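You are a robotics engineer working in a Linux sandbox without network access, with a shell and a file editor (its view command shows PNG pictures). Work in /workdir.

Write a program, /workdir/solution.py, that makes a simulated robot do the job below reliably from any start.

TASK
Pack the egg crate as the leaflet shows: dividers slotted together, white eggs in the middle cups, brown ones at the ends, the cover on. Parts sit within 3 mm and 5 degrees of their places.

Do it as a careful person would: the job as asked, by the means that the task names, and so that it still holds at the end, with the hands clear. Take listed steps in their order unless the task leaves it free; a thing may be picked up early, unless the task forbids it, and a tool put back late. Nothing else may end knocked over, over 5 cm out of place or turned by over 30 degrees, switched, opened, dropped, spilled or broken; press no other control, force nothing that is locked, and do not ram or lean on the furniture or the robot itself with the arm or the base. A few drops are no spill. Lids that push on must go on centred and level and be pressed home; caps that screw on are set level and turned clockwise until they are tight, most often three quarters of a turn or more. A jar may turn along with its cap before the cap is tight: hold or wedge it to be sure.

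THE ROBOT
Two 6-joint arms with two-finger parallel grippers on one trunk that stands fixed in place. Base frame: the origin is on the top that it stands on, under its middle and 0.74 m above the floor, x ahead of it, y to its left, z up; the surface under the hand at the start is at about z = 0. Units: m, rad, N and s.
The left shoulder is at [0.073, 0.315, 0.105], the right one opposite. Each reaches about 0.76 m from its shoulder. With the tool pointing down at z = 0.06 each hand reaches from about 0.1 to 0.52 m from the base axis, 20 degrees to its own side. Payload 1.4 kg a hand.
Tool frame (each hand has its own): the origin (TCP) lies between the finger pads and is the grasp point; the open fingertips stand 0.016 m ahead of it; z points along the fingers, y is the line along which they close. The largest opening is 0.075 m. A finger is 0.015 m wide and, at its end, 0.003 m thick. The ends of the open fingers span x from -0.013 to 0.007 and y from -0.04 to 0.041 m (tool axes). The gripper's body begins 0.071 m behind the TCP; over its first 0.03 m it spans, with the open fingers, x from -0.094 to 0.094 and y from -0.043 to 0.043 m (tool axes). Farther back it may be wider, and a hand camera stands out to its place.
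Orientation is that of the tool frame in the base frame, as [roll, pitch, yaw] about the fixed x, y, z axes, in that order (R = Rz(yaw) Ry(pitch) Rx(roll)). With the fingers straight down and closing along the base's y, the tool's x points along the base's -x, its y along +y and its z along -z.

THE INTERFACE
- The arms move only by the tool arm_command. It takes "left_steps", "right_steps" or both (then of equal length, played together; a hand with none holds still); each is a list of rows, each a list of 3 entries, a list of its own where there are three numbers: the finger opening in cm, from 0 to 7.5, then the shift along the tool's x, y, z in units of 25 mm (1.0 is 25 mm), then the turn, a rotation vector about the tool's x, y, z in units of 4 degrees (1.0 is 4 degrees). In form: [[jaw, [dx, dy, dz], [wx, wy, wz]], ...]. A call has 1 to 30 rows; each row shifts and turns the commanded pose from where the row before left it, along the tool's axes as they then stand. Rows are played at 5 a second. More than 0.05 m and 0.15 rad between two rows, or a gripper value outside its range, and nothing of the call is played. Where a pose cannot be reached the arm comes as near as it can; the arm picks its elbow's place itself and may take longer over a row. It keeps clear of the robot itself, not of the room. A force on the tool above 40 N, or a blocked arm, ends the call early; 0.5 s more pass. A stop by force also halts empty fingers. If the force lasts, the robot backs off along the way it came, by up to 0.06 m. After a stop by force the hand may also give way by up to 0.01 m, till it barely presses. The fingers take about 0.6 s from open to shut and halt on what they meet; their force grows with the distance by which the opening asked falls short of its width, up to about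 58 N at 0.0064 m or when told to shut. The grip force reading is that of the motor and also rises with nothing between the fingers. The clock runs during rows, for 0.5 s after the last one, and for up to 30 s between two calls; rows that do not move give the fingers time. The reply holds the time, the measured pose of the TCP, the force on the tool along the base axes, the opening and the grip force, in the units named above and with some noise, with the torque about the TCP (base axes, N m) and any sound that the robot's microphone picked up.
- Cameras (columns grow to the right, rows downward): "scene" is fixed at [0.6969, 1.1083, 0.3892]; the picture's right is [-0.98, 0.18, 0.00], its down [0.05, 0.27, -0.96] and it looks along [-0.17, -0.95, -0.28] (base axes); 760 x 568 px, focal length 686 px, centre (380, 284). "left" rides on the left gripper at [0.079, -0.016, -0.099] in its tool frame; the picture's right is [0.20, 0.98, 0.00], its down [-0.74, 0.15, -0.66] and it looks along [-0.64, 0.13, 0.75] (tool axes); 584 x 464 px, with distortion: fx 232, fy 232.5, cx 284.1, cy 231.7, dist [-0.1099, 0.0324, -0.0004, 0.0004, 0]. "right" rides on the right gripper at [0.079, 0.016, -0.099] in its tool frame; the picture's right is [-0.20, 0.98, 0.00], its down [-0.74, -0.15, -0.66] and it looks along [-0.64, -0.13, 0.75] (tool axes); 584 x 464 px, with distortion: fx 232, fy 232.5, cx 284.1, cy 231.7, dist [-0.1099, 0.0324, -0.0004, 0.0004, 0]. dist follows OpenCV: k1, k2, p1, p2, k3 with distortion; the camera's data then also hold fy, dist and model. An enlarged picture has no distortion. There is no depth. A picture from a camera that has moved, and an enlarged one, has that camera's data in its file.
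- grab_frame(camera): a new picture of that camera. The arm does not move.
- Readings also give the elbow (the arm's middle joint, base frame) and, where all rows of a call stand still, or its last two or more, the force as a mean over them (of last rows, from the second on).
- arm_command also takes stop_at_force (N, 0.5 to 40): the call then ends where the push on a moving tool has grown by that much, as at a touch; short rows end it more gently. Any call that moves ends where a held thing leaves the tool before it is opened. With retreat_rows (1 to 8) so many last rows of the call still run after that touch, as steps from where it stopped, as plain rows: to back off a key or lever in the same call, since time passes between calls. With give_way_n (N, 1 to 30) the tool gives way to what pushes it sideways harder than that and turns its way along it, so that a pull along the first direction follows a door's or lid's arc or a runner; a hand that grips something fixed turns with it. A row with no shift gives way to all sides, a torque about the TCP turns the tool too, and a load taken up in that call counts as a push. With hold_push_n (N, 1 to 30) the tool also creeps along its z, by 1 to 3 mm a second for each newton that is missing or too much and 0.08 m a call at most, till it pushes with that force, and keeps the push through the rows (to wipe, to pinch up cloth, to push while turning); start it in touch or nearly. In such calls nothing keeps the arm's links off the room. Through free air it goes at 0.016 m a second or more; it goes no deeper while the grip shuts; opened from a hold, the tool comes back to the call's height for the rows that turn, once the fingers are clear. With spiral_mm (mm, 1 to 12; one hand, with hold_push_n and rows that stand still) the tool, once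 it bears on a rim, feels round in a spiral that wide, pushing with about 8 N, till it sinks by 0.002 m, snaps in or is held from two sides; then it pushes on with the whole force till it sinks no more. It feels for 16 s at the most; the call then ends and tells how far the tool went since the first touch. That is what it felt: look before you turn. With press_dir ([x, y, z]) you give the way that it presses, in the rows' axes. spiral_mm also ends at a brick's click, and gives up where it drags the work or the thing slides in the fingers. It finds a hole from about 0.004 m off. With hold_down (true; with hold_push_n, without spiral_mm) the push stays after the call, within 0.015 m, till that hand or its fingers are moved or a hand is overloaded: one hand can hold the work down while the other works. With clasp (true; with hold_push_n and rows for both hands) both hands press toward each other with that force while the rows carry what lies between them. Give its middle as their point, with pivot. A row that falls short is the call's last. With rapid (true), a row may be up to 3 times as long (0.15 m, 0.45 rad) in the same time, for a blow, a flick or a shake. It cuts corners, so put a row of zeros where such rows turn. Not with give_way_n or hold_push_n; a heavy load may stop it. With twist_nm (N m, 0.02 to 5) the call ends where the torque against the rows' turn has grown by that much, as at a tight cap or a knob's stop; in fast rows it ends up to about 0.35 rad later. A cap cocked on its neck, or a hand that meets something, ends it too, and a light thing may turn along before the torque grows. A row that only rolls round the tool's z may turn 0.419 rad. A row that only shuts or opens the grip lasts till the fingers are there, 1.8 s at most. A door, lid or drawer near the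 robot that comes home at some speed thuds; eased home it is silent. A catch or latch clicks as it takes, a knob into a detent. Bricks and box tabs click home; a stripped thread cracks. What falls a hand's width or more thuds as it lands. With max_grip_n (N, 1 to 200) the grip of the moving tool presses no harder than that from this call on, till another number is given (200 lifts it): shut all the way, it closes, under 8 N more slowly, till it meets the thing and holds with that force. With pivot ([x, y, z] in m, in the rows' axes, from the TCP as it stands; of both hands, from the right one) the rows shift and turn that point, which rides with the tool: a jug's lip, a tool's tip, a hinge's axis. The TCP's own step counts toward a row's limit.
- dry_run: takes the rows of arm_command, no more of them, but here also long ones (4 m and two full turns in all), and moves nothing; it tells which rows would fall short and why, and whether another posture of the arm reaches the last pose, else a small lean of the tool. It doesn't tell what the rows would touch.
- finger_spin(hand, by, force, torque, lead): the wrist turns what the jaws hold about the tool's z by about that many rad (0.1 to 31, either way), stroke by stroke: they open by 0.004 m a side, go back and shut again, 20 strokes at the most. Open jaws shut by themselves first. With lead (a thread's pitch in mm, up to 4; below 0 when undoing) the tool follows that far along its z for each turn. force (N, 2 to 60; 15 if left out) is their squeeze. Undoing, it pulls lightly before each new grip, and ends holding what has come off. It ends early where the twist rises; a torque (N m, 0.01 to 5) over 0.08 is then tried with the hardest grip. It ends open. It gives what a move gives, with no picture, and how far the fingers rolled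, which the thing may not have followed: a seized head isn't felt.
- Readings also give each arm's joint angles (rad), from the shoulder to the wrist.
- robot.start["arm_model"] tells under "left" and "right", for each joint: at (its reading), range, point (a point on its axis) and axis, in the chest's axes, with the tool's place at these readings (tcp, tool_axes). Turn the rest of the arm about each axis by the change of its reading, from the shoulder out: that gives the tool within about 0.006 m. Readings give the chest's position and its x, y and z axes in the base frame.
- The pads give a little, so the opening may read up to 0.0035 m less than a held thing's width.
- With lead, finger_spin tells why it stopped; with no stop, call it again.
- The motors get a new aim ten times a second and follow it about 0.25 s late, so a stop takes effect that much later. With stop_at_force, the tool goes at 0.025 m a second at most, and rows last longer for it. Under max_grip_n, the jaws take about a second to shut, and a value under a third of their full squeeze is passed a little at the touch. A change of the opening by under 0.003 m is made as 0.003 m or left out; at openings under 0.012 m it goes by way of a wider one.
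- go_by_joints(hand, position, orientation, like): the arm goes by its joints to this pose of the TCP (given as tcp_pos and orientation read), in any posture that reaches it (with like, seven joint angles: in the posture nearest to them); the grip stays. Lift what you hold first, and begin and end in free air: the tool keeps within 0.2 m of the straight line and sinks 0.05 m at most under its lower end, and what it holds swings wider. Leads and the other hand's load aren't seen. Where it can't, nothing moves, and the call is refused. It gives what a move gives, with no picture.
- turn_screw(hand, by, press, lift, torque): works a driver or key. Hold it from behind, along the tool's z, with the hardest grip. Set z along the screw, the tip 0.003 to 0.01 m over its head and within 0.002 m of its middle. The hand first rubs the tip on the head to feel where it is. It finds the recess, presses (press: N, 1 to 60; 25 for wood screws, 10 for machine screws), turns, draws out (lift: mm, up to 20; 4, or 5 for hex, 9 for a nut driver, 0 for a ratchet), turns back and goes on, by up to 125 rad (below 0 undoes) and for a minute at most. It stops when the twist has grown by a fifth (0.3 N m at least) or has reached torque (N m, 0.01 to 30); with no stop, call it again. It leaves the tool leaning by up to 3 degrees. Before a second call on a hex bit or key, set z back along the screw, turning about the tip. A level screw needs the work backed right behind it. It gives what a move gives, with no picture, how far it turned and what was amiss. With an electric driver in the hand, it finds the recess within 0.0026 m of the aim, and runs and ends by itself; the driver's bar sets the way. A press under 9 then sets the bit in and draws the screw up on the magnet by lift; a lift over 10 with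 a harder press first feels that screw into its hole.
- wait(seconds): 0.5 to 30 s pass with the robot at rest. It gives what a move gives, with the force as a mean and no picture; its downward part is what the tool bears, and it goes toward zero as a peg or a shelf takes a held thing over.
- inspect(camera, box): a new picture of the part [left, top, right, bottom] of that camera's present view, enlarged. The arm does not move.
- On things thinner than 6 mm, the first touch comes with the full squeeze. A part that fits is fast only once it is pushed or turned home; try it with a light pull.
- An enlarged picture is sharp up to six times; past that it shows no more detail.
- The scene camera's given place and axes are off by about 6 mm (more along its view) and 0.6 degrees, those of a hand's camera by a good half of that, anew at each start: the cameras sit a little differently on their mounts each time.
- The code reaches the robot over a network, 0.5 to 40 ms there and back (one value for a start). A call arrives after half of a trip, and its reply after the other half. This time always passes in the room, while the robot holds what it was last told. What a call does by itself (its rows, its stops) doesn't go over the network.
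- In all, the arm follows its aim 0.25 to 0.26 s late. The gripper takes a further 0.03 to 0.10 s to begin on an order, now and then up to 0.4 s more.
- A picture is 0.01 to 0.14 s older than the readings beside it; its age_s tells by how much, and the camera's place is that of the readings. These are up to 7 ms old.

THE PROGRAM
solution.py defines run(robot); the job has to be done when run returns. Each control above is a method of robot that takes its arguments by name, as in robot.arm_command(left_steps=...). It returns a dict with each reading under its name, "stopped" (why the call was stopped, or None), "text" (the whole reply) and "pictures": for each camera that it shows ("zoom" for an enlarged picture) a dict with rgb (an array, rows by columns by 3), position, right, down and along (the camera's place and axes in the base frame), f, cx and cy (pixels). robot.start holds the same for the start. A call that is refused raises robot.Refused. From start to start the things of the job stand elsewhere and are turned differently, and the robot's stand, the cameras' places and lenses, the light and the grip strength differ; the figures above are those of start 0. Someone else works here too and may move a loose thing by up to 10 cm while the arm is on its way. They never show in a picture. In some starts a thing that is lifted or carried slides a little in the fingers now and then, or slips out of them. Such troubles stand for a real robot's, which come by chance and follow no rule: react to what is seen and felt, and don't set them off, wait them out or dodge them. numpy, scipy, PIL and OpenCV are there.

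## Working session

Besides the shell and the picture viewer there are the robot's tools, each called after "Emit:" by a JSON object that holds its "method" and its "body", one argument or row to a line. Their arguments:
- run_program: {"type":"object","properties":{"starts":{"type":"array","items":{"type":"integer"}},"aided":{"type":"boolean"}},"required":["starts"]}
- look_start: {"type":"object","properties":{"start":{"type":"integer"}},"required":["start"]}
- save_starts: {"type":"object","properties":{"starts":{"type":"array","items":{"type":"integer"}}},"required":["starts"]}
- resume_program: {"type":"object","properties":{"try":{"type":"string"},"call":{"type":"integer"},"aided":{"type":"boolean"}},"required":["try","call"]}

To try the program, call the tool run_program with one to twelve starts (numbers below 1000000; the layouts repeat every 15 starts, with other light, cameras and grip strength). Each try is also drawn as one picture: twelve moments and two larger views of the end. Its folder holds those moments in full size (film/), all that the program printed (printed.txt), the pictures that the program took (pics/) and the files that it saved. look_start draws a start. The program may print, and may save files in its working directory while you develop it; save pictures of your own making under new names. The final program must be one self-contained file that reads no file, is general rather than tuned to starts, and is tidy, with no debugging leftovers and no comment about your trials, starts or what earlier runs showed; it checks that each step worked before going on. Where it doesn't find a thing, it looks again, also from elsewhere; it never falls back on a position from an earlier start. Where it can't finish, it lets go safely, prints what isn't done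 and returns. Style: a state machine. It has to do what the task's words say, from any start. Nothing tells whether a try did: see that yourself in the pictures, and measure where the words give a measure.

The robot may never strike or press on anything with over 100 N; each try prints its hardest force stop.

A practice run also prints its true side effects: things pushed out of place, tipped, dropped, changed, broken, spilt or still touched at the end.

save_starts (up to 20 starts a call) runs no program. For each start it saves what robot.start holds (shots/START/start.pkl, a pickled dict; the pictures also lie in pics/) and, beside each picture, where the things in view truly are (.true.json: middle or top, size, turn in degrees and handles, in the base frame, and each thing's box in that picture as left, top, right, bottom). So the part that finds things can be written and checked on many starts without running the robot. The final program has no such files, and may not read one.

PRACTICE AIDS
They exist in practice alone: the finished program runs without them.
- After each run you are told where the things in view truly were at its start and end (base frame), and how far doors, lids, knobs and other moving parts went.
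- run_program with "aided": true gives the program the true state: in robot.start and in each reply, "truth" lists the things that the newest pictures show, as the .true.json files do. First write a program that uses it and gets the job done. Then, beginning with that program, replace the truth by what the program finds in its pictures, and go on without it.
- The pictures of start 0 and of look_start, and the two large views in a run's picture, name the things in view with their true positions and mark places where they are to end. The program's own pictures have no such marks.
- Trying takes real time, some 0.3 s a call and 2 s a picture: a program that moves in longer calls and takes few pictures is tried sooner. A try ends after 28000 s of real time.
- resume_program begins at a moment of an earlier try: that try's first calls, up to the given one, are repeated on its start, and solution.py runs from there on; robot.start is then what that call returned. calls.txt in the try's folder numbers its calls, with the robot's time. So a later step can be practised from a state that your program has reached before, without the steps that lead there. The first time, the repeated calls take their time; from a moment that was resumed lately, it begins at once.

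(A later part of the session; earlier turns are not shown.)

```bash
cd /workdir; cat src/03_view.py src/04_parts.py src/08_world.py
```

```text
# ---------------------------------------------------------------- pictures and edge fitting

CHANNEL_WEIGHT = np.array([0.6, 1.5, 1.0])
DRAWS = np.random.default_rng(0).normal(size=(1500, 6))


class View:
    """A picture with its camera."""

    def __init__(self, picture):
        self.rgb = np.asarray(picture["rgb"])
        self.height, self.width = self.rgb.shape[:2]
        axes = np.column_stack([picture["right"], picture["down"], picture["along"]])
        self.T = pose(Rotation.from_matrix(axes).as_matrix(), picture["position"])
        self.focal = np.array([picture["f"], picture.get("fy", picture["f"])])
        self.centre = np.array([picture["cx"], picture["cy"]]) - 0.5
        self.dist = np.array(picture.get("dist", np.zeros(5)), float)
        log = np.log(self.rgb.astype(np.float32) + 16)
        self.colour = np.dstack([log.mean(2), log[..., 0] - log[..., 1], log[..., 1] - log[..., 2]])
        self.blurred = {}
        self.camera = None

    @property
    def eye(self):
        return self.T[:3, 3]

    def smooth(self, sigma):
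        if sigma not in self.blurred:
            self.blurred[sigma] = cv2.GaussianBlur(self.colour, (0, 0), sigma)
        return self.blurred[sigma]

    def _distort(self, xy):
        k1, k2, p1, p2, k3 = self.dist
        x, y = xy[..., 0], xy[..., 1]
        rr = np.minimum(x * x + y * y, 4.0)
        gain = 1 + rr * (k1 + rr * (k2 + rr * k3))
        return np.stack([x * gain + 2 * p1 * x * y + p2 * (rr + 2 * x * x),
                         y * gain + 2 * p2 * x * y + p1 * (rr + 2 * y * y)], -1)

    def project(self, points):
        local = (np.asarray(points) - self.eye) @ self.T[:3, :3]
        xy = local[..., :2] / np.maximum(local[..., 2:], 1e-4)
        return (self._distort(xy) if self.dist.any() else xy) * self.focal + self.centre

    def rays(self, pixels):
        seen = (np.asarray(pixels, float) - self.centre) / self.focal
        xy = seen.copy()
        for _ in range(8 if self.dist.any() else 0):
            xy += seen - self._distort(xy)
        return unit(np.concatenate([xy, np.ones_like(xy[..., :1])], -1)) @ self.T[:3, :3].T

    def on_level(self, pixels, z):
        rays = self.rays(pixels)
        return self.eye + rays * (z - self.eye[2]) / np.minimum(rays[..., 2:], -1e-3)

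    def inside(self, pixels, margin=3):
        u, v = pixels[..., 0], pixels[..., 1]
        return (u >= margin) & (v >= margin) & (u <= self.width - 1 - margin) & (v <= self.height - 1 - margin)

    def scale(self, point):
        """Pixels per metre at this point."""
        return self.focal[0] / max(np.linalg.norm(point - self.eye), 0.02)


def sample(image, pixels):
    """The image's values at a table of pixels."""
    parts = np.array_split(pixels.astype(np.float32), len(pixels) // 30000 + 1)
    return np.concatenate([cv2.remap(image, part, None, cv2.INTER_LINEAR, borderMode=cv2.BORDER_REPLICATE) for part in parts])


class Edges:
    """The edge points of a body that a view should show, with the colour step expected across each."""

    def __init__(self, view, body, others=(), side=1.3, least=0.12):
        points, tangents = body.shape.edges(apply(inv(body.T), view.eye))
        world = apply(body.T, points)
        pixels = view.project(world)
        along = view.project(world + 1e-4 * tangents @ body.T[:3, :3].T) - pixels
        keep = np.flatnonzero(view.inside(pixels) & (np.linalg.norm(along, axis=1) > 2e-5 * view.scale(body.at)))
        bodies = [body, *others]
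        reach = np.linalg.norm(world[keep] - view.eye, axis=1)
        dist, _, surface, _ = cast_all(bodies, view.eye, unit(world[keep] - view.eye))
        hidden = dist < reach - np.where((surface == BROWN) | (surface == WHITE), 6 * MM, 0.3 * MM)
        keep, reach = keep[~hidden], reach[~hidden]
        across = unit(along[keep]) @ np.array([[0, 1.0], [-1.0, 0]])
        if not len(keep):
            self.index = keep
            return
        side = max(side, 0.4 * MM * view.scale(body.at))
        sides = [cast_all(bodies, view.eye, view.rays(pixels[keep] + sign * side * across)) for sign in (-1, 1)]
        colours, clear = [], np.ones(len(keep), bool)
        for dist, normal, surface, index in sides:
            colour = COLOURS[surface]
            colour[:, 0] += 0.45 * (np.maximum(normal[:, 2], 0) - 1) * (surface < BROWN)
            colour[:, 0] -= 0.25 * (dist > reach + 5 * MM) * (surface != HAND)
            colours.append(colour)
            clear &= (index == 0) | (dist > reach - 1.5 * MM)
        step = (colours[1] - colours[0]) * CHANNEL_WEIGHT
        self.rounded = isinstance(body.shape, EggShape)
        clear &= ((np.linalg.norm(step, axis=1) > least) | self.rounded) & ((sides[0][3] == 0) | (sides[1][3] == 0))
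        self.view, self.index = view, keep[clear]
        self.points, self.tangents = points[self.index], tangents[self.index]
        self.across, self.step = across[clear], step[clear]
        beyond = [(dist > reach + 3 * MM) | (index != 0) for dist, _, _, index in sides]
        self.outward = (beyond[1] * 1.0 - beyond[0])[clear]

    def __len__(self):
        return len(self.index)

    def search(self, T, reach, blur):
        """Looks across each edge for its colour step: the pixels found and how well they agree.
        The shading of a rounded thing can't be foreseen, so there the step is taken as it shows."""
        pixels = self.view.project(apply(T, self.points))
        stride = max(0.5, blur / 2)
        offsets = np.arange(-math.ceil(reach / stride) - 2, math.ceil(reach / stride) + 3) * stride
        line = pixels[:, None] + offsets[None, :, None] * self.across[:, None]
        along = self.across[:, None, ::-1] * (1, -1)
        image = self.view.smooth(blur)
        profile = sum(sample(image, line + k * blur * along) for k in (-1.5, 0, 1.5)) / 3 * CHANNEL_WEIGHT
        slope = (profile[:, 2:] - profile[:, :-2]) * (1.3 * math.hypot(blur, 0.7) / stride)
        step = profile[:, -1] - profile[:, 0] if self.rounded else self.step
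        size = np.maximum(np.linalg.norm(step, axis=1), 0.12)[:, None]
        response = np.einsum("nsc,nc->ns", slope, step) / size
        alike = response / (np.linalg.norm(slope, axis=2) + 1e-6)
        middle, offsets = response[:, 1:-1], offsets[2:-2]
        peak = (middle >= response[:, :-2]) & (middle > response[:, 2:]) & self.view.inside(line[:, 2:-2], 2)
        merit = peak * np.clip((middle - 0.03) / (0.4 * size), 0, 1) * np.clip((alike[:, 1:-1] - 0.3) / 0.4, 0, 1)
        strength = np.clip(middle / size, 0, 1)
        best = (merit * (1 + strength) * np.exp(-0.5 * (offsets / (0.7 * reach)) ** 2)).argmax(1)
        rows = np.arange(len(best))
        left, top, right = (response[rows, best + k] for k in range(3))
        fine = np.clip(0.5 * (left - right) / np.minimum(left - 2 * top + right, -1e-9), -0.5, 0.5)
        return pixels + (offsets[best] + fine * stride)[:, None] * self.across, merit[rows, best]

    def linearised(self, T, found):
        """Distances to the pixels found, and their derivatives by the body's shift and turn."""
        world = apply(T, self.points)
        pixels = self.view.project(world)
        by_shift = np.column_stack([((self.view.project(world + 1e-5 * axis) - pixels) * self.across).sum(1) / 1e-5
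                                    for axis in (X, Y, Z)])
        return ((found - pixels) * self.across).sum(1), np.c_[by_shift, np.cross(world - T[:3, 3], by_shift)]


class Fit:
    """A pose found in a picture. Of the edge points `expected` there, `count` show; `info` and `pull` are
    the curvature and the slope of the edges' misfit at that pose."""

    def __init__(self, T, count=0, expected=0, info=None, pull=None):
        self.T, self.count, self.expected, self.info, self.pull = T, count, expected, info, pull
        self.support = count / max(expected, 25)


def spread(shift, tilt):
    """Covariance of a pose known to within these shifts and turns."""
    return np.diag(np.r_[np.broadcast_to(shift, 3), np.broadcast_to(tilt, 3)] ** 2)


def turned(doubt, axes):
    """A covariance given along these axes, along the axes that they are given in."""
    frame = np.kron(np.eye(2), axes[:3, :3])
    return frame @ doubt @ frame.T


def about(doubt, lever):
    """A covariance about one point, about the point that lies `lever` from it."""
    carry = np.eye(6)
    carry[:3, 3:] = np.cross(np.eye(3), lever).T
    return carry @ doubt @ carry.T


def fit_pose(view, body, doubt, others=(), reaches=(5, 3, 2, 1.5), anchor=None):
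    """Moves the body until its edges lie on those in the view; `doubt` is its covariance about `anchor`.
    Blur and rounded corners make a thing look a little larger or smaller, so that swell is fitted too."""
    swell, swell_doubt = 0.0, 0.3 + 0.2 * MM * view.scale(body.at)
    T, anchor, prior = body.T, body.T if anchor is None else anchor, np.linalg.inv(doubt)
    for reach in reaches:
        edges = Edges(view, Body(body.shape, T), others, side=max(1.3, reach / 4))
        if len(edges) < 8:
            return Fit(T)
        found, merit = edges.search(T, reach, max(0.6, reach / 5))
        for width in (0.6, 0.4, 0.3, 0.3, 0.3):
            miss, J = edges.linearised(T, found)
            rest = miss - swell * edges.outward
            weight = merit / (1 + (rest / (width * reach)) ** 2) ** 2 / max(0.6, reach / 3) ** 2
            out = weight * edges.outward
            firm = out @ edges.outward + 3 / swell_doubt ** 2
            info = J.T @ (J * weight[:, None]) - np.outer(out @ J, out @ J) / firm
            pull = J.T @ (weight * miss) - (out @ J) * (out @ miss) / firm
            step = np.linalg.solve(info + prior, pull + prior @ gap(T, anchor))
            T, pull, swell = nudged(T, step), pull - info @ step, out @ (miss - J @ step) / firm
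    good = (merit > 0.4) & (np.abs(rest) < 0.7 * reach)
    return Fit(T, int(good.sum()), len(good), info, pull)


def edge_scores(view, body, moves, others, blur):
    """How well the body's edges agree with the view after each of these shifts and turns."""
    edges = Edges(view, body, others, side=max(1.3, blur))
    if len(edges) < 8:
        return np.zeros(len(moves))
    pick = slice(None, None, len(edges) // 260 + 1)
    image = view.smooth(blur)
    slopes = [cv2.Sobel(image, cv2.CV_32F, dx, 1 - dx, scale=blur / 3) for dx in (1, 0)]
    arms = edges.points[pick] @ body.T[:3, :3].T
    across, step = edges.across[pick], edges.step[pick]
    pixels = view.project(arms @ turn(moves[:, 3:]).swapaxes(1, 2) + body.at + moves[:, None, :3])
    weights = (step * CHANNEL_WEIGHT / np.maximum((step ** 2).sum(1, keepdims=True), 0.015)).astype(np.float32)
    response = sum((sample(slope, pixels) * weights).sum(2) * across[:, k] for k, slope in enumerate(slopes))
    return (np.clip(response / 0.5, -0.3, 1) * view.inside(pixels)).mean(1)


def pixel_doubt(view, body, doubt):
    """How many pixels the body's corners may lie off where they are expected."""
    moves = DRAWS[:24] @ np.linalg.cholesky(doubt).T
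    arms = body.shape.corners[::len(body.shape.corners) // 12 + 1] @ body.T[:3, :3].T
    pixels = view.project(arms @ turn(moves[:, 3:]).swapaxes(1, 2) + body.at + moves[:, None, :3])
    return float(np.median(np.linalg.norm(pixels.std(0), axis=1)))


def search_pose(view, body, doubt, others=()):
    """Finds the body anywhere within its doubt: tries poses from coarse to fine, then fits the edges."""
    root, size = np.linalg.cholesky(doubt), pixel_doubt(view, body, doubt)
    starts, width, blur = np.zeros((1, 6)), 1.6, float(np.clip(size / 3, 1.5, 8))
    while size * width > 2.5:
        count = len(DRAWS) // len(starts) * len(starts)
        draws = np.repeat(starts, count // len(starts), 0) + DRAWS[:count] * width
        scores = edge_scores(view, body, draws @ root.T, others, round(blur, 1)) - 0.001 * (draws ** 2).sum(1)
        width, blur, starts = width * 0.3, max(blur * 0.55, 1.2), []
        for k in np.argsort(-scores)[:150]:
            if len(starts) < 5 and all(np.linalg.norm(draws[k] - other) > 2 * width for other in starts):
                starts.append(draws[k])
        starts = np.array(starts)
    best = None
    for start in starts[:2]:
        fit = fit_pose(view, Body(body.shape, nudged(body.T, root @ start)), 2 * doubt, others, anchor=body.T)
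        best = fit if best is None or fit.count > best.count else best
        if best.support > 0.85:
            break
    return best

# ---------------------------------------------------------------- the parts

def mm(*values):
    return np.array(values, float) * MM


CRATE_FEET, FLOOR_Z, WALL_Z = mm(3, 8, 24)
DIVIDER_HEIGHT = 26 * MM
HALF_LENGTH = {"long": 91.5 * MM, "short": 61.5 * MM}
CRATE_CUPS = [mm(x, y, 38) for x in (-60, 0, 60) for y in (-30, 30)]
BOARD_CUPS = [mm(x, y, 38) for x in (-78, 0, 78) for y in (-39, 39)]
# Divider frames lie in the middle of the lower edge, x along the divider.
RACK_SLOTS = [("long", flat(0, 45 * MM, 0, 6 * MM)), ("short", flat(0, 0, 0, 6 * MM)),
              ("short", flat(0, -45 * MM, 0, 6 * MM))]
CRATE_SLOTS = [("long", flat(0, 0, 0, FLOOR_Z)), ("short", flat(-30 * MM, 0, math.pi / 2, FLOOR_Z)),
               ("short", flat(30 * MM, 0, math.pi / 2, FLOOR_Z))]


def crate_shape():
    shape = Shape().box(mm(-107, 107), mm(-77, 77), mm(0.7, 7.4), WOOD)
    shape.box(mm(-88, 88), mm(-58, 58), mm(1, 8), FLOOR, 0)
    for s in (-1, 1):
        shape.box(mm(-97, 97), s * mm(62.5, 67), mm(7, 24), WOOD)
        shape.box(s * mm(92.5, 97), mm(-67, 67), mm(7, 24), WOOD)
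        for span in (mm(-92.5, -32.7), mm(-27.3, 27.3), mm(32.7, 92.5)):
            shape.box(span, s * mm(58, 62.5), mm(7, 24), WOOD)
        for span in (mm(-62.5, -2.7), mm(2.7, 62.5)):
            shape.box(s * mm(88, 92.5), span, mm(7, 24), WOOD)
    for x, y, _ in CRATE_CUPS:
        shape.ring(x, y, *mm(15.5, 21, 8, 21))
    return shape


def divider_shape(kind):
    shape, end = Shape(), HALF_LENGTH[kind] / MM - 0.15
    teeth = [(-end, -32.6), (-27.4, 27.4), (32.6, end)] if kind == "long" else [(-end, -2.6), (2.6, end)]
    outlines = [[(-end, 0), (end, 0), (end, 12.5), (-end, 12.5)]]
    outlines += [[(a, 12.5), (b, 12.5), (b, 23.4), (b - 2.6, 26), (a + 2.6, 26), (a, 23.4)] for a, b in teeth]
    for outline in outlines:
        shape.hull([mm(x, y, z if kind == "long" else 26 - z) for x, z in outline for y in (-2, 2)], TEAK, 3 * MM, 8)
    return shape


def rack_shape():
    shape = Shape().box(mm(-40, 40), mm(-65, 65), mm(0.5, 5.6), WOOD)
    for y, s, t in itertools.product((-45, 0, 45), (-1, 1), (-1, 1)):
        shape.box(s * mm(12.2, 23.7), mm(y + 3.4 * t, y + 10.9 * t), mm(5.6, 13.8), WOOD)
    return shape


def board_shape():
    shape = Shape().box(mm(-115, 115), mm(-71.5, 71.5), mm(0.5, 5.8), WOOD)
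    for x, y, _ in BOARD_CUPS:
        shape.ring(x, y, *mm(15.5, 21, 6, 19))
    return shape


def cover_shape():
    shape = Shape()
    wall = ((0, 0), (0, 66), (6, 66), (6, 2.6), (3, 0))
    for s in (-1, 1):
        shape.hull([mm(x, s * (74.5 - d), z) for x in (-104.5, 104.5) for d, z in wall], WOOD)
        shape.hull([mm(s * (104.5 - d), y, z) for y in (-74.5, 74.5) for d, z in wall], WOOD)
        shape.box(mm(-104.4, 104.4), s * mm(52.6, 74.4), mm(66, 70.8), WOOD)
    shape.box(mm(-104.4, 104.4), mm(-12.9, 12.9), mm(66, 70.8), WOOD)
    return shape.box(mm(-39.2, 39.2), mm(-7.4, 7.4), mm(70.8, 92.2), HANDLE)


def leaflet_shape():
    """A tent of card; it is known by the drawings on its face."""
    side = ((-97, 0), (-97, 4), (52, 266), (58, 264), (97, 0))
    shape = Shape().hull([mm(x, y, z) for x in (-210, 210) for y, z in side], PAPER, 0)
    up, out = unit([0, 149, 262]), unit([0, -262, 149])
    for drawing in (((56, 15), (56, 113), (194.5, 113), (194.5, 15)),
                    ((-95, 47), (-93, 78), (-60, 127), (39, 94), (40, 67), (7, 13)),
                    ((-199, 47), (-198, 68), (-177, 100), (-109, 77), (-109, 57), (-131, 25)),
                    ((-199, 182), (-177, 221), (-109, 199), (-131, 159))):
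        shape.hull([mm(x, -97, 4) + (s * up + d * out) * MM for x, s in drawing for d in (-1, 0.2)], FLOOR, 6 * MM)
    return shape


SHAPES = {"leaflet": leaflet_shape(), "cover": cover_shape(), "crate": crate_shape(), "board": board_shape(),
          "rack": rack_shape(), "long": divider_shape("long"), "short": divider_shape("short"),
          "brown": EggShape(BROWN), "white": EggShape(WHITE), "egg": EggShape(BROWN)}
EGG_COUNT = {"white": 2, "brown": 4}


# ---------------------------------------------------------------- the scene

FIT_DOUBT = spread(0.15 * MM, 0.06 * DEG)
EGGS, DIVIDERS = ("brown", "white", "egg"), ("long", "short")


def seat_doubt(kind, T, placed):
    """How closely a thing at pose T follows its slot or cup. An egg tilts about a point under its middle."""
    if kind in DIVIDERS:
        return turned(spread(mm(1, 0.4, 0.2), np.array([2, 0.1, 0.5]) * DEG), T)
    if kind in EGGS:
        return about(spread(0.15 * MM, (3 if placed else 1) * DEG), Z * 7.8 * MM)
    return resting(1 * MM, 0.5 * DEG)


class World:
    """The robot, its cameras and the things that it knows of. Until a cup of the egg board has been
    seen, a stand-in "egg" sits in it."""

    def __init__(self, robot):
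        self.robot, self.chart, self.things = robot, Map(), []
        self.scene = SceneCamera(robot, self.chart)
        self.arms = [Arm(robot, self.chart, name) for name in SIDES]
        self.large = [self.add(name) for name in ("leaflet", "cover", "crate", "board", "rack")]
        self.leaflet, self.cover, self.crate, self.board, self.rack = self.large
        self.slots = [Place(self.rack, kind, T) for kind, T in RACK_SLOTS]
        self.cups = [Place(self.board, "egg", pose(p=cup)) for cup in BOARD_CUPS]
        self.goals = [Place(self.crate, kind, T) for kind, T in CRATE_SLOTS]
        self.goals += [Place(self.crate, "brown" if cup[0] else "white", pose(p=cup)) for cup in CRATE_CUPS]
        self.goals.append(Place(self.crate, "cover", pose(p=Z * FLOOR_Z)))
        for place in self.slots + self.cups:
            self.seat(self.add(place.kind), place, place.offset)

    def add(self, name):
        self.things.append(Thing(self.chart, name))
        return self.things[-1]

    def seat(self, thing, place, T, placed=False):
        thing.put(place.holder, T, seat_doubt(thing.name, T, placed), place)

    def named(self, *names):
        return [thing for thing in self.things if thing.name in names and thing.found]

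    def occupant(self, place):
        return next((thing for thing in self.things if thing.place is place and thing.found), None)

    def other(self, arm):
        return self.arms[arm is self.arms[0]]

    def contents(self, thing):
        return [other for other in self.things if other.holder is thing and other.found]

    def whole(self, thing):
        """The shape of a thing with all that sits in it."""
        parts = [Body(part.shape, part.offset) for part in self.contents(thing)]
        return Group([Body(thing.shape, np.eye(4)), *parts]) if parts else thing.shape

    def standing(self, *but):
        return [thing.body() for thing in self.things if thing.known and thing not in but] + TRUNK

    def obstacles(self, arm, *but):
        """What this arm and its load must keep clear of."""
        return self.standing(arm.load, *but) + self.other(arm).bodies()

    def occluders(self, view, *but):
        bodies = self.standing(*but)
        for arm in self.arms:
            if arm.camera is not view.camera:
                bodies += arm.bodies()
            elif arm not in but:
                bodies.append(arm.body())
        return bodies

    def picture(self, camera, body=None, margin=20 * MM):
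        """A new view; with a body, enlarged to show just that."""
        if body is None:
            return camera.took(View(self.robot.grab_frame(camera=camera.name)["pictures"][camera.name]))
        whole = copy.copy(camera.whole)
        whole.T = camera.T
        pixels, size = whole.project(apply(body.T, body.shape.corners)), np.array([whole.width, whole.height])
        low, high = np.clip(pixels.min(0), 0, size), np.clip(pixels.max(0), 0, size)
        half = size / 2 * np.clip(((high - low + 2 * margin * whole.scale(body.at)) / size).max(), 1 / 6, 1)
        middle = np.clip((low + high) / 2, half, size - half)
        box = [int(value) for value in (*(middle - half), *(middle + half))]
        return camera.took(View(self.robot.inspect(camera=camera.name, box=box)["pictures"]["zoom"]))

    def search(self, view, frame, extra=0.0):
        """Finds a thing or a hand in a view, within its doubt and this much more."""
        view.T = view.camera.T
        doubt = self.chart.doubt(frame, view.camera) + extra
        body, contents = frame.body(), [] if frame in self.arms else self.contents(frame)
        others = self.occluders(view, frame, *contents)
        if not contents:
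            return search_pose(view, body, doubt, others)
        T = search_pose(view, Body(self.whole(frame), body.T), doubt, others).T
        return self.fit_alone(view, frame, T, doubt, others)

    def fit_alone(self, view, thing, T, doubt, others):
        """Fits a thing that lies about pose T by its own edges, without those of its contents."""
        others = others + [Body(part.shape, T @ part.offset) for part in self.contents(thing)]
        return fit_pose(view, Body(thing.shape, T), 2 * doubt, others, reaches=(2, 1.5))

    def accept(self, view, frame, fit, jump=None):
        """Enters a fit into the map. A thing that lies well outside its doubt is taken to have made a `jump`;
        if it is screwed down, the hand has."""
        noise = np.linalg.inv(fit.info + np.linalg.inv(spread(0.1, 1.0)))
        miss, noise = gap(frame.T, fit.T) + noise @ fit.pull, 9 * noise + FIT_DOUBT
        if jump is not None and miss @ np.linalg.solve(self.chart.doubt(frame, view.camera) + noise, miss) > 25:
            (view.camera.arm if frame in (self.board, self.rack) else frame).loosen(jump)
        self.chart.update(frame, view.camera, miss, noise)
        view.T = view.camera.T

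    def observe(self, view, frame, least=0.5, jump=None):
        """Measures a thing or a hand in a view; tells whether it is there, or None if the view can't tell."""
        fit = self.search(view, frame)
        if jump is not None and fit.support < least + 0.2 and fit.expected:
            wider = self.search(view, frame, jump)
            fit = wider if wider.support > max(fit.support, least) + 0.12 else fit
        if fit.support >= least:
            self.accept(view, frame, fit, jump)
            return True
        return False if fit.expected >= (30 if frame.name in EGGS else 120) else None
```

```bash
cd /workdir; cat src/11_plan.py src/12_scout.py src/06_map.py
```

```text
# ---------------------------------------------------------------- choosing holds

class Handling:
    """One way to take a kind of thing. `holds` are tool poses in its frame, each with a cost; `turns` are
    the turns that leave the thing looking the same."""

    def __init__(self, holds, turns, width, opening, release, force, lift, least=1 * MM):
        self.holds, self.costs = np.array([T for T, _ in holds]), np.array([cost for _, cost in holds])
        self.turns = np.array([flat(0, 0, 2 * math.pi * k / turns) for k in range(turns)])
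        self.width, self.opening, self.release = width, opening, release
        self.force, self.lift, self.least = force, lift, least

    def lift_for(self, place):
        return 85 * MM if place.kind == "cover" else self.lift


def pinch(tip, R):
    """The tool pose with these axes whose fingertips reach down to this point."""
    return pose(R, tip - R[:, 2] * TIP + Z * 6 * MM * abs(R[2, 0]))


def egg_holds(sideways=0.0, cost=0.0):
    """Across the widest part of the shell, from above to well below it."""
    holds = []
    for tilt in np.arange(-90, 131, 10) * DEG:
        R = down(0, tilt)
        holds.append((pose(R, mm(0, sideways, 3.5) - R @ mm(-3.5, 0, 8)), cost))
    return holds


def tilts(low, high):
    return np.arange(low, high + 1, 5) * DEG


BY_EDGE = Handling([(pinch(mm(x, 0, 13), down(0, tilt)), abs(x) / 125)
                    for tilt in tilts(-15, 45) for x in (0, -8, 8, -15, 15)], 2, 4 * MM, 34 * MM, 12 * MM, 200, 55 * MM)
BY_SHELL = Handling(egg_holds(), 24, 43 * MM, 60 * MM, 52 * MM, 14, 55 * MM)
BY_SHELL_TIGHTLY = Handling(egg_holds(cost=1), 24, 43 * MM, 50 * MM, 50 * MM, 14, 55 * MM, least=-4 * MM)
BY_HANDLE, BY_HANDLE_FROM_AFAR = (
    Handling([(pinch(mm(x, 0, 75), down(0, tilt)), abs(x) / 40) for tilt in steep for x in offsets],
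             2, 16 * MM, 44 * MM, 40 * MM, 200, 45 * MM)
    for steep, offsets in ((tilts(-20, 35), (0, 8, -8)), (tilts(0, 70), (0, -8, -20))))
BY_END = Handling([(pinch(mm(x, y, 50), down(math.pi / 2, tilt)), 1.5)
                   for tilt in tilts(0, 55) for x in (-101.5, 101.5) for y in (-34, -28, -22, 30, 38)],
                  2, 6 * MM, 30 * MM, 26 * MM, 200, 40 * MM, least=3 * MM)
BY_SLAT = Handling([(pinch(mm(x, 0, 58), down(0, tilt)), 0.6 + abs(x) / 60)
                    for tilt in tilts(0, 65) for x in (-50, -62, -74)], 2, 26 * MM, 48 * MM, 44 * MM, 200, 40 * MM, least=3 * MM)
BY_SIDE = Handling([(pinch(mm(x, y, 56), down(0, tilt)), 1.8 + abs(x) / 100)
                    for tilt in tilts(0, 65) for x in (0, -25, -50) for y in (-63.5, 63.5)],
                   2, 22 * MM, 44 * MM, 40 * MM, 200, 40 * MM, least=3 * MM)
# The first ways bring a thing to its goal; the others will do to bring it nearer.
HANDLINGS = {"long": [BY_EDGE], "short": [BY_EDGE], "white": [BY_SHELL, BY_SHELL_TIGHTLY], "brown": [BY_SHELL, BY_SHELL_TIGHTLY],
             "cover": [BY_HANDLE, BY_HANDLE_FROM_AFAR, BY_SLAT, BY_END, BY_SIDE]}


class Plan:
    """Which arm takes which thing by which hold, and where it puts it."""

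    def __init__(self, cost, arm, thing, handling, hold, place):
        self.cost, self.arm, self.thing, self.handling, self.hold, self.place = cost, arm, thing, handling, hold, place
        self.origin = thing.T


class Planner:
    """Rates tool poses by the room that the joints and the hand have there."""

    def __init__(self, world):
        self.world, self.failed = world, []

    def rate(self, arm, tools, width, lift, bodies, least, enough=8 * MM, pivot=None):
        """The cost of coming down to each of these tool poses; infinite where it can't be done."""
        shape, tools = tools.shape[:-2], tools.reshape(-1, 4, 4)
        q = arm.joints(tools)
        cost, some = np.full(len(tools), np.inf), np.flatnonzero(slack(q) > 0.06)
        cost[some] = 2 * np.maximum(0, 0.45 - slack(q[some])) + 0.15 * np.abs(q[some, 4:]).sum(1)
        cost[some] += 3 * np.maximum(0, STRETCHED + 0.25 - q[some, 2])
        cost[some] += 0.6 * np.maximum(0, np.arccos(-tools[some, 2, 2].clip(-1, 1)) - 10 * DEG)
        for T in self.failed:
            miss = ((tools[some] - T) * (0.2, 0.2, 0.2, 1)).reshape(-1, 16)
            cost[some] += 0.4 * np.exp(-(miss ** 2).sum(1) / (60 * MM) ** 2)
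        tight = np.zeros(len(tools))
        for height in (0, 20 * MM, lift):
            if len(some):
                raised = arm.hovering(tools[some], height, pivot)
                clear = arm.clearance(raised, width, bodies, cap=enough + height / 2)
                tight[some] = np.maximum(tight[some], 1 - (clear - height / 4) / enough)
                fits = (clear > least) & (slack(arm.joints(raised)) > 0.03)
                cost[some[~fits]], some = np.inf, some[fits]
        return (cost + tight).reshape(shape)

    def put_costs(self, arm, thing, handling, holds, place):
        """The cost of putting the thing in a place, for each of the holds and each of its turns."""
        tools, middle = place.T @ handling.turns @ holds[:, None], place.T[:3, 3]
        least, bodies = min(handling.least, 0.0) / 4 + 0.5 * MM, self.world.standing(thing)
        cost = self.rate(arm, tools, handling.release, handling.lift_for(place), bodies, least, pivot=middle)
        return cost + np.linalg.norm(middle - shoulder(arm.side))

    def pick_costs(self, arm, thing, T, handling):
        """The cost of taking a thing at pose T, for each of the holds and each of its turns."""
        tools = T @ handling.turns @ handling.holds[:, None]
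        bodies = self.world.standing(thing) + [Body(thing.shape, T)] * (thing is self.world.cover)
        return self.rate(arm, tools, handling.opening, handling.lift, bodies, handling.least) + 4 * tools[..., 2, 1] ** 2

    def plan(self, thing, T, handlings, places):
        """The cheapest way to take a thing from pose T to one of these places, each given with a cost."""
        plans = []
        for arm, handling in itertools.product(self.world.arms, handlings):
            pick = self.pick_costs(arm, thing, T, handling)
            some = np.flatnonzero(np.isfinite(pick).any(1))
            for place, extra in places if len(some) else ():
                put = self.put_costs(arm, thing, handling, handling.holds[some], place)
                total = handling.costs[some] + pick[some].min(1) + put.min(1) + extra
                k = some[total.argmin()]
                plans.append(Plan(total.min(), arm, thing, handling, handling.turns[pick[k].argmin()] @ handling.holds[k], place))
        return min((plan for plan in plans if np.isfinite(plan.cost)), key=lambda plan: plan.cost, default=None)

    def can_take(self, thing):
        return any(np.isfinite(self.pick_costs(arm, thing, thing.T, handling)).any()
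                   for arm in self.world.arms for handling in HANDLINGS[thing.name])

    def direct(self, thing, goals, T=None):
        """A plan that takes a thing straight to one of its goals, or None."""
        for handling in HANDLINGS[thing.name][:2 if thing.name in EGGS else 1]:
            if plan := self.plan(thing, thing.T if T is None else T, [handling], goals):
                return plan

    def by_way_of(self, thing, rests, goals):
        """A plan that takes a thing to one of these rests from which it can go on to a goal, or None."""
        while plan := self.plan(thing, thing.T, HANDLINGS[thing.name], rests):
            if self.direct(thing, goals, plan.place.T):
                return plan
            rests = [rest for rest in rests if rest[0] is not plan.place]

    def seat(self, arm, handling, places):
        """The best of these places for the load as it lies in the hand, and the turn that it gets there."""
        hold = inv(arm.load.offset)[None]
        costs = np.array([self.put_costs(arm, arm.load, handling, hold, place)[0] + extra for place, extra in places])
        if not np.isfinite(costs).any():
            raise Setback(f"there is no way to put the {arm.load.name} one down")
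        i, k = np.unravel_index(costs.argmin(), costs.shape)
        return places[i][0], handling.turns[k]

    # ---- the cover, where it stands too far away

    def table_spots(self, views, count=40):
        """Places for the cover, each with a cost, that show as bare table and are in easy reach."""
        world, cover = self.world, self.world.cover
        grid = np.stack(np.meshgrid(np.arange(0.1, 1.0, 0.01), np.arange(-0.9, 1.1, 0.01), 0.0, indexing="ij"), -1)[:, :, 0]
        bare, bodies = np.zeros(grid.shape[:2], bool), world.standing(cover)
        for view in views:
            bare |= Tones(view, world.occluders(view)).bare(grid)
        bare = cv2.morphologyEx(bare.astype(np.uint8), cv2.MORPH_CLOSE, np.ones((3, 3))) > 0
        bare |= np.all(np.abs(apply(inv(cover.T), grid)) < mm(125, 95, 50), axis=-1)
        for body in bodies:
            bare &= body.distance(grid + Z * 4 * MM, 30 * MM) > 25 * MM
        spots = np.array([flat(x, y, yaw) for x, y, _ in grid[::3, ::3][bare[::3, ::3]] for yaw in np.arange(12) * 15 * DEG])
        outline = np.array([(x, y, 0, 1) for x in np.linspace(-0.105, 0.105, 9) for y in np.linspace(-0.075, 0.075, 7)])
        cells = np.round(((spots @ outline.T)[:, :2].swapaxes(1, 2) - grid[0, 0, :2]) / 0.01).astype(int)
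        cells = np.clip(cells + 1, 0, bare.shape)
        spots = spots[np.pad(bare[:-1, :-1], 1)[cells[..., 0], cells[..., 1]].all(1)]
        tools = spots[:, None] @ BY_HANDLE.turns @ pinch(mm(0, 0, 115), down(0, 15 * DEG))
        ease = np.max([slack(arm.joints(tools)).max(1) for arm in world.arms], axis=0)
        costs = np.linalg.norm(spots[:, :3, 3] - cover.at, axis=1) + 3 * np.maximum(0, 0.4 - ease)
        chosen = []
        for k in np.argsort(costs):
            if ease[k] > 0.15 and len(chosen) < count and all(distance_between(spots[k], spots[i]) > 70 * MM for i in chosen):
                chosen.append(k)
        return [(Place(Table, "spot", spots[k]), costs[k]) for k in chosen]

    def hook(self):
        """An arm, its tool's pose on the cover and a pull that draws the cover nearer."""
        world, cover, options = self.world, self.world.cover, []
        bodies = world.standing(cover)
        outline = apply(cover.T, cover.shape.points[cover.shape.points[:, 2] < 10 * MM])
        tips = apply(cover.T, [mm(x, s * y, z) for x in range(-80, 81, 20) for y in (18, 24, 32) for s in (-1, 1)
                               for z in (59, 62, 65)])
        for arm, aside in itertools.product(world.arms, (0, 20 * DEG, -20 * DEG)):
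            toward = unit(turn(Z * aside) @ (shoulder(arm.side) - cover.at) * (1, 1, 0))
            ways = [(tilt, roll) for tilt in tilts(20, 70) for roll in (0, -math.pi / 2, math.pi / 2)]
            axes = [down(math.atan2(-toward[1], -toward[0]), tilt) @ turn(Z * roll) for tilt, roll in ways]
            tools = np.array([[pose(R, tip - R[:, 2] * TIP) for R in axes] for tip in tips])
            cost = self.rate(arm, tools, 0.0, 40 * MM, bodies + [cover.body()], 0.0, enough=4 * MM)
            cost += [tilt + 0.1 * abs(roll) for tilt, roll in ways]
            cost += 8 * np.abs(np.cross(tips - cover.at, toward)[:, 2:]) + 120 * tips[:, 2:] + abs(aside)
            tools, cost = tools[np.isfinite(cost)], cost[np.isfinite(cost)]
            for length in mm(30, 50, 70) if len(tools) else ():
                if min(body.distance(outline + toward * length, 30 * MM).min() for body in bodies) < 12 * MM:
                    break
                catches = arm.clearance(pose(p=toward * 18 * MM) @ tools, 0.0, [cover.body()]) < 0
                total = np.where(catches, cost, np.inf) + self.rate(arm, pose(p=toward * length) @ tools, 0.0, 40 * MM, bodies, 6 * MM)
                options.append((total.min() - 15 * length, arm, inv(cover.T) @ tools[total.argmin()], toward * length))
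        best = min(options, key=lambda option: option[0], default=[np.inf])
        if not np.isfinite(best[0]):
            raise Setback("the cover is out of reach")
        return best[1:]


# ---------------------------------------------------------------- going to look

# Arms and headings (in degrees) from which the table is looked over.
LOOKOUTS = ((0, -15), (0, -65), (1, 60), (0, 35), (1, 5), (1, 110), (1, -50), (0, 85), (0, -110))
# A point beyond the open fingers that the hand's camera sees well.
BEFORE_THE_HAND = mm(-15, 0, 133)
ELBOW_ROOM = 60 * MM


class Scout:
    """Takes the hands to where they work, or to where their cameras see what is needed."""

    def __init__(self, world, survey):
        self.world, self.survey = world, survey

    def raise_arm(self, arm, heading=None, tilt=20 * DEG):
        """Brings the hand high over its own base, looking toward a heading; tells whether it could."""
        heading = inverse_kinematics(arm.read, arm.side)[0] if heading is None else heading
        tilt = tilt if self.world.leaflet.known else max(tilt, 35 * DEG)
        posture = np.array([heading, -0.45, math.pi - tilt - CRANK - 0.97, 1.42, 0, 0])
        return arm.travel(arm.true_for(forward_kinematics(posture, arm.side)[0]), self.world.obstacles(arm))

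    def go(self, arm, goal):
        """Takes a hand to a pose; the other arm makes room if it has to."""
        world, other = self.world, self.world.other(arm)
        room = arm.clearance(shifted(goal, Z * ELBOW_ROOM)[None], WIDEST, other.bodies(), arm.load_points(), ELBOW_ROOM)[0]
        if room < ELBOW_ROOM or not arm.travel(goal, world.obstacles(arm)):
            self.raise_arm(other, other.side * 60 * DEG)
            if not arm.travel(goal, world.obstacles(arm)):
                raise Setback(f"the {arm.name} arm finds no free way")

    def views(self, first=None):
        """View after view of the table: from where the cameras are, then from the lookouts."""
        world = self.world
        if first is not None:
            yield world.picture(first.camera)
        yield world.picture(world.scene)
        for tilt, (index, heading) in itertools.product((20, 42, 0), LOOKOUTS):
            arm = world.arms[index]
            if arm.at[2] < 0.2:
                self.raise_arm(arm)
            if self.raise_arm(arm, (heading + tilt - 20) * DEG, tilt * DEG):
                yield world.picture(arm.camera)

    def views_toward(self, thing):
        """Views of the table between a thing and the nearer arm."""
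        world = self.world
        arm = min(world.arms, key=lambda arm: np.linalg.norm(thing.at - shoulder(arm.side)))
        toward = thing.at - shoulder(arm.side)
        for aside in (0, 35 * DEG * arm.side):
            if self.raise_arm(arm, math.atan2(toward[1], toward[0]) + aside, 8 * DEG):
                view = world.picture(arm.camera)
                for other in (world.crate, world.rack):
                    world.observe(view, other)
                yield view
        yield world.picture(world.scene)

    def visit(self, thing, middle, count):
        """Takes a hand in turn to so many places from which it sees a thing from different sides."""
        world, options, sides = self.world, [], []
        bodies = world.standing(thing, *world.contents(thing))
        for arm, tilt in itertools.product(world.arms, (25 * DEG, 10 * DEG, 40 * DEG)):
            yaws = np.arange(24) * 15 * DEG
            tools = np.array([pose(down(yaw, tilt), middle) @ pose(p=-BEFORE_THE_HAND) for yaw in yaws])
            room = np.minimum(slack(arm.joints(tools)), 0.4)
            for k in np.flatnonzero((room > 0.12) & (arm.clearance(tools, WIDEST, world.standing()) > 28 * MM)):
                if in_sight((tools[k] @ arm.camera.mount.value)[:3, 3], middle, bodies):
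                    options.append((abs(tilt - 25 * DEG) - room[k] + 0.3 * (arm.side < 0), yaws[k], arm, tools[k]))
        while options and len(sides) < count:
            def cost(option):
                alike = [math.cos(option[1] - side) ** 2 for side in sides]
                return option[0] + 1.5 * (max(alike) if sides else -abs(math.sin(option[1] - usual)) / 2)

            usual = math.atan2(*np.mean([(math.sin(o[1]), math.cos(o[1])) for o in options], axis=0))
            _, yaw, arm, tool = options.pop(int(np.argmin([cost(option) for option in options])))
            sides.append(yaw)
            arm.jaw = WIDEST
            self.go(arm, tool)
            yield arm

    def examine(self, egg):
        """Finds out from two sides how an egg rests on the table."""
        world, guesses, views = self.world, Stance.all_at(egg.at), 0
        for arm in self.visit(egg, egg.at, 2):
            view, views = world.picture(arm.camera, Body(BALL, egg.T), 35 * MM), views + 1
            others = world.occluders(view, egg)
            guesses = [guess.refined(view, egg.shape, others, 9 * MM) for guess in guesses]
            best = max(guesses, key=lambda guess: guess.merit)
            egg.put(Table, best.T, best.doubt + spread(mm(4, 4, 0), 0.0))
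            guesses = [Stance(pose(guess.T[:3, :3], egg.at), guess.doubt, guess.support) for guess in guesses]
            if best.support < 0.45 * views:
                egg.found = False
                raise Setback(f"the {egg.name} egg isn't where it was")


# ---------------------------------------------------------------- the map

class Estimate:
    """A pose, or a row of six angles, that the map keeps up to date."""

    def __init__(self, value, index):
        self.value, self.index = value, index

    def move(self, step):
        self.value = nudged(self.value, step) if self.value.ndim == 2 else self.value + step


class Map:
    """A Kalman filter over the poses of the scene camera and the things, and the errors of the hands.

    A frame is anything with a pose `T` that follows from its list of `estimates`."""

    def __init__(self):
        self.cov, self.estimates = np.zeros((0, 0)), []

    def add(self, value, doubt):
        self.estimates.append(Estimate(value, slice(len(self.cov), len(self.cov) + 6)))
        self.cov = block_diag(self.cov, doubt)
        return self.estimates[-1]

    def fade(self, estimate, share, doubt):
        """Keeps this share of what is known about an estimate's error and adds new doubt."""
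        self.cov[estimate.index] *= share
        self.cov[:, estimate.index] *= share
        self.cov[estimate.index, estimate.index] += doubt

    def jacobian(self, frame, origin):
        """How the frame, as seen from `origin`, moves with each estimate."""
        T, base = frame.T, origin.T
        J = np.zeros((6, len(self.cov)))
        for estimate in {*frame.estimates, *origin.estimates}:
            kept = estimate.value
            for k, step in enumerate(1e-5 * np.eye(6)):
                estimate.move(step)
                J[:, estimate.index.start + k] = gap(T, base @ inv(origin.T) @ frame.T) / 1e-5
                estimate.value = kept
        return J

    def doubt(self, frame, origin):
        J = self.jacobian(frame, origin)
        return J @ self.cov @ J.T + spread(0.1 * MM, 0.05 * DEG)

    def update(self, frame, origin, miss, noise):
        """Takes in that the frame, as seen from `origin`, lies off its estimate by `miss`."""
        J = self.jacobian(frame, origin)
        gain = np.linalg.solve(J @ self.cov @ J.T + noise, J @ self.cov).T
        self.cov -= gain @ J @ self.cov
        self.cov = (self.cov + self.cov.T) / 2
        step = gain @ miss
        for estimate in self.estimates:
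            estimate.move(step[estimate.index])


class Table:
    """The frame of the things that stand by themselves."""
    T, estimates, known = np.eye(4), [], True


def resting(shift, yaw):
    """Doubt about a thing that stands flat."""
    return spread([shift, shift, 0.3 * MM], [0.1 * DEG, 0.1 * DEG, yaw])


class Place:
    """A slot, a cup or another seat on a holder, and the kind of thing that it takes."""

    def __init__(self, holder, kind, offset):
        self.holder, self.kind, self.offset = holder, kind, offset

    @property
    def T(self):
        return self.holder.T @ self.offset


class Thing:
    """A part of the scene. Its estimate is its pose on its `holder`: the table, another thing or a hand."""

    def __init__(self, chart, name):
        self.chart, self.name, self.holder, self.place, self.found = chart, name, Table, None, False
        self.estimate = chart.add(np.eye(4), np.eye(6))

    @property
    def shape(self):
        return SHAPES[self.name]

    @property
    def known(self):
        return self.found and self.holder.known

    @property
    def offset(self):
        return self.estimate.value

    @property
    def T(self):
        return self.holder.T @ self.offset

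    @property
    def estimates(self):
        return [self.estimate, *self.holder.estimates]

    @property
    def at(self):
        return self.T[:3, 3]

    def body(self):
        return Body(self.shape, self.T)

    def put(self, holder, T, doubt, place=None):
        """Starts afresh from pose T on that holder, with the doubt along the holder's axes."""
        self.holder, self.estimate.value, self.place, self.found = holder, T, place, True
        self.chart.fade(self.estimate, 0, doubt)

    def loosen(self, doubt):
        """Adds doubt given along the base axes."""
        self.chart.fade(self.estimate, 1, turned(doubt, self.holder.T[:3, :3].T))


class SceneCamera:
    """The fixed camera, which sits a little off its given place."""

    def __init__(self, robot, chart):
        self.name, self.whole = "scene", View(robot.start["pictures"]["scene"])
        self.estimates = [chart.add(self.whole.T, turned(spread(mm(6, 6, 9), 0.6 * DEG), self.whole.T))]

    @property
    def T(self):
        return self.estimates[0].value

    def took(self, view):
        view.camera, view.T = self, self.T
        return view
```

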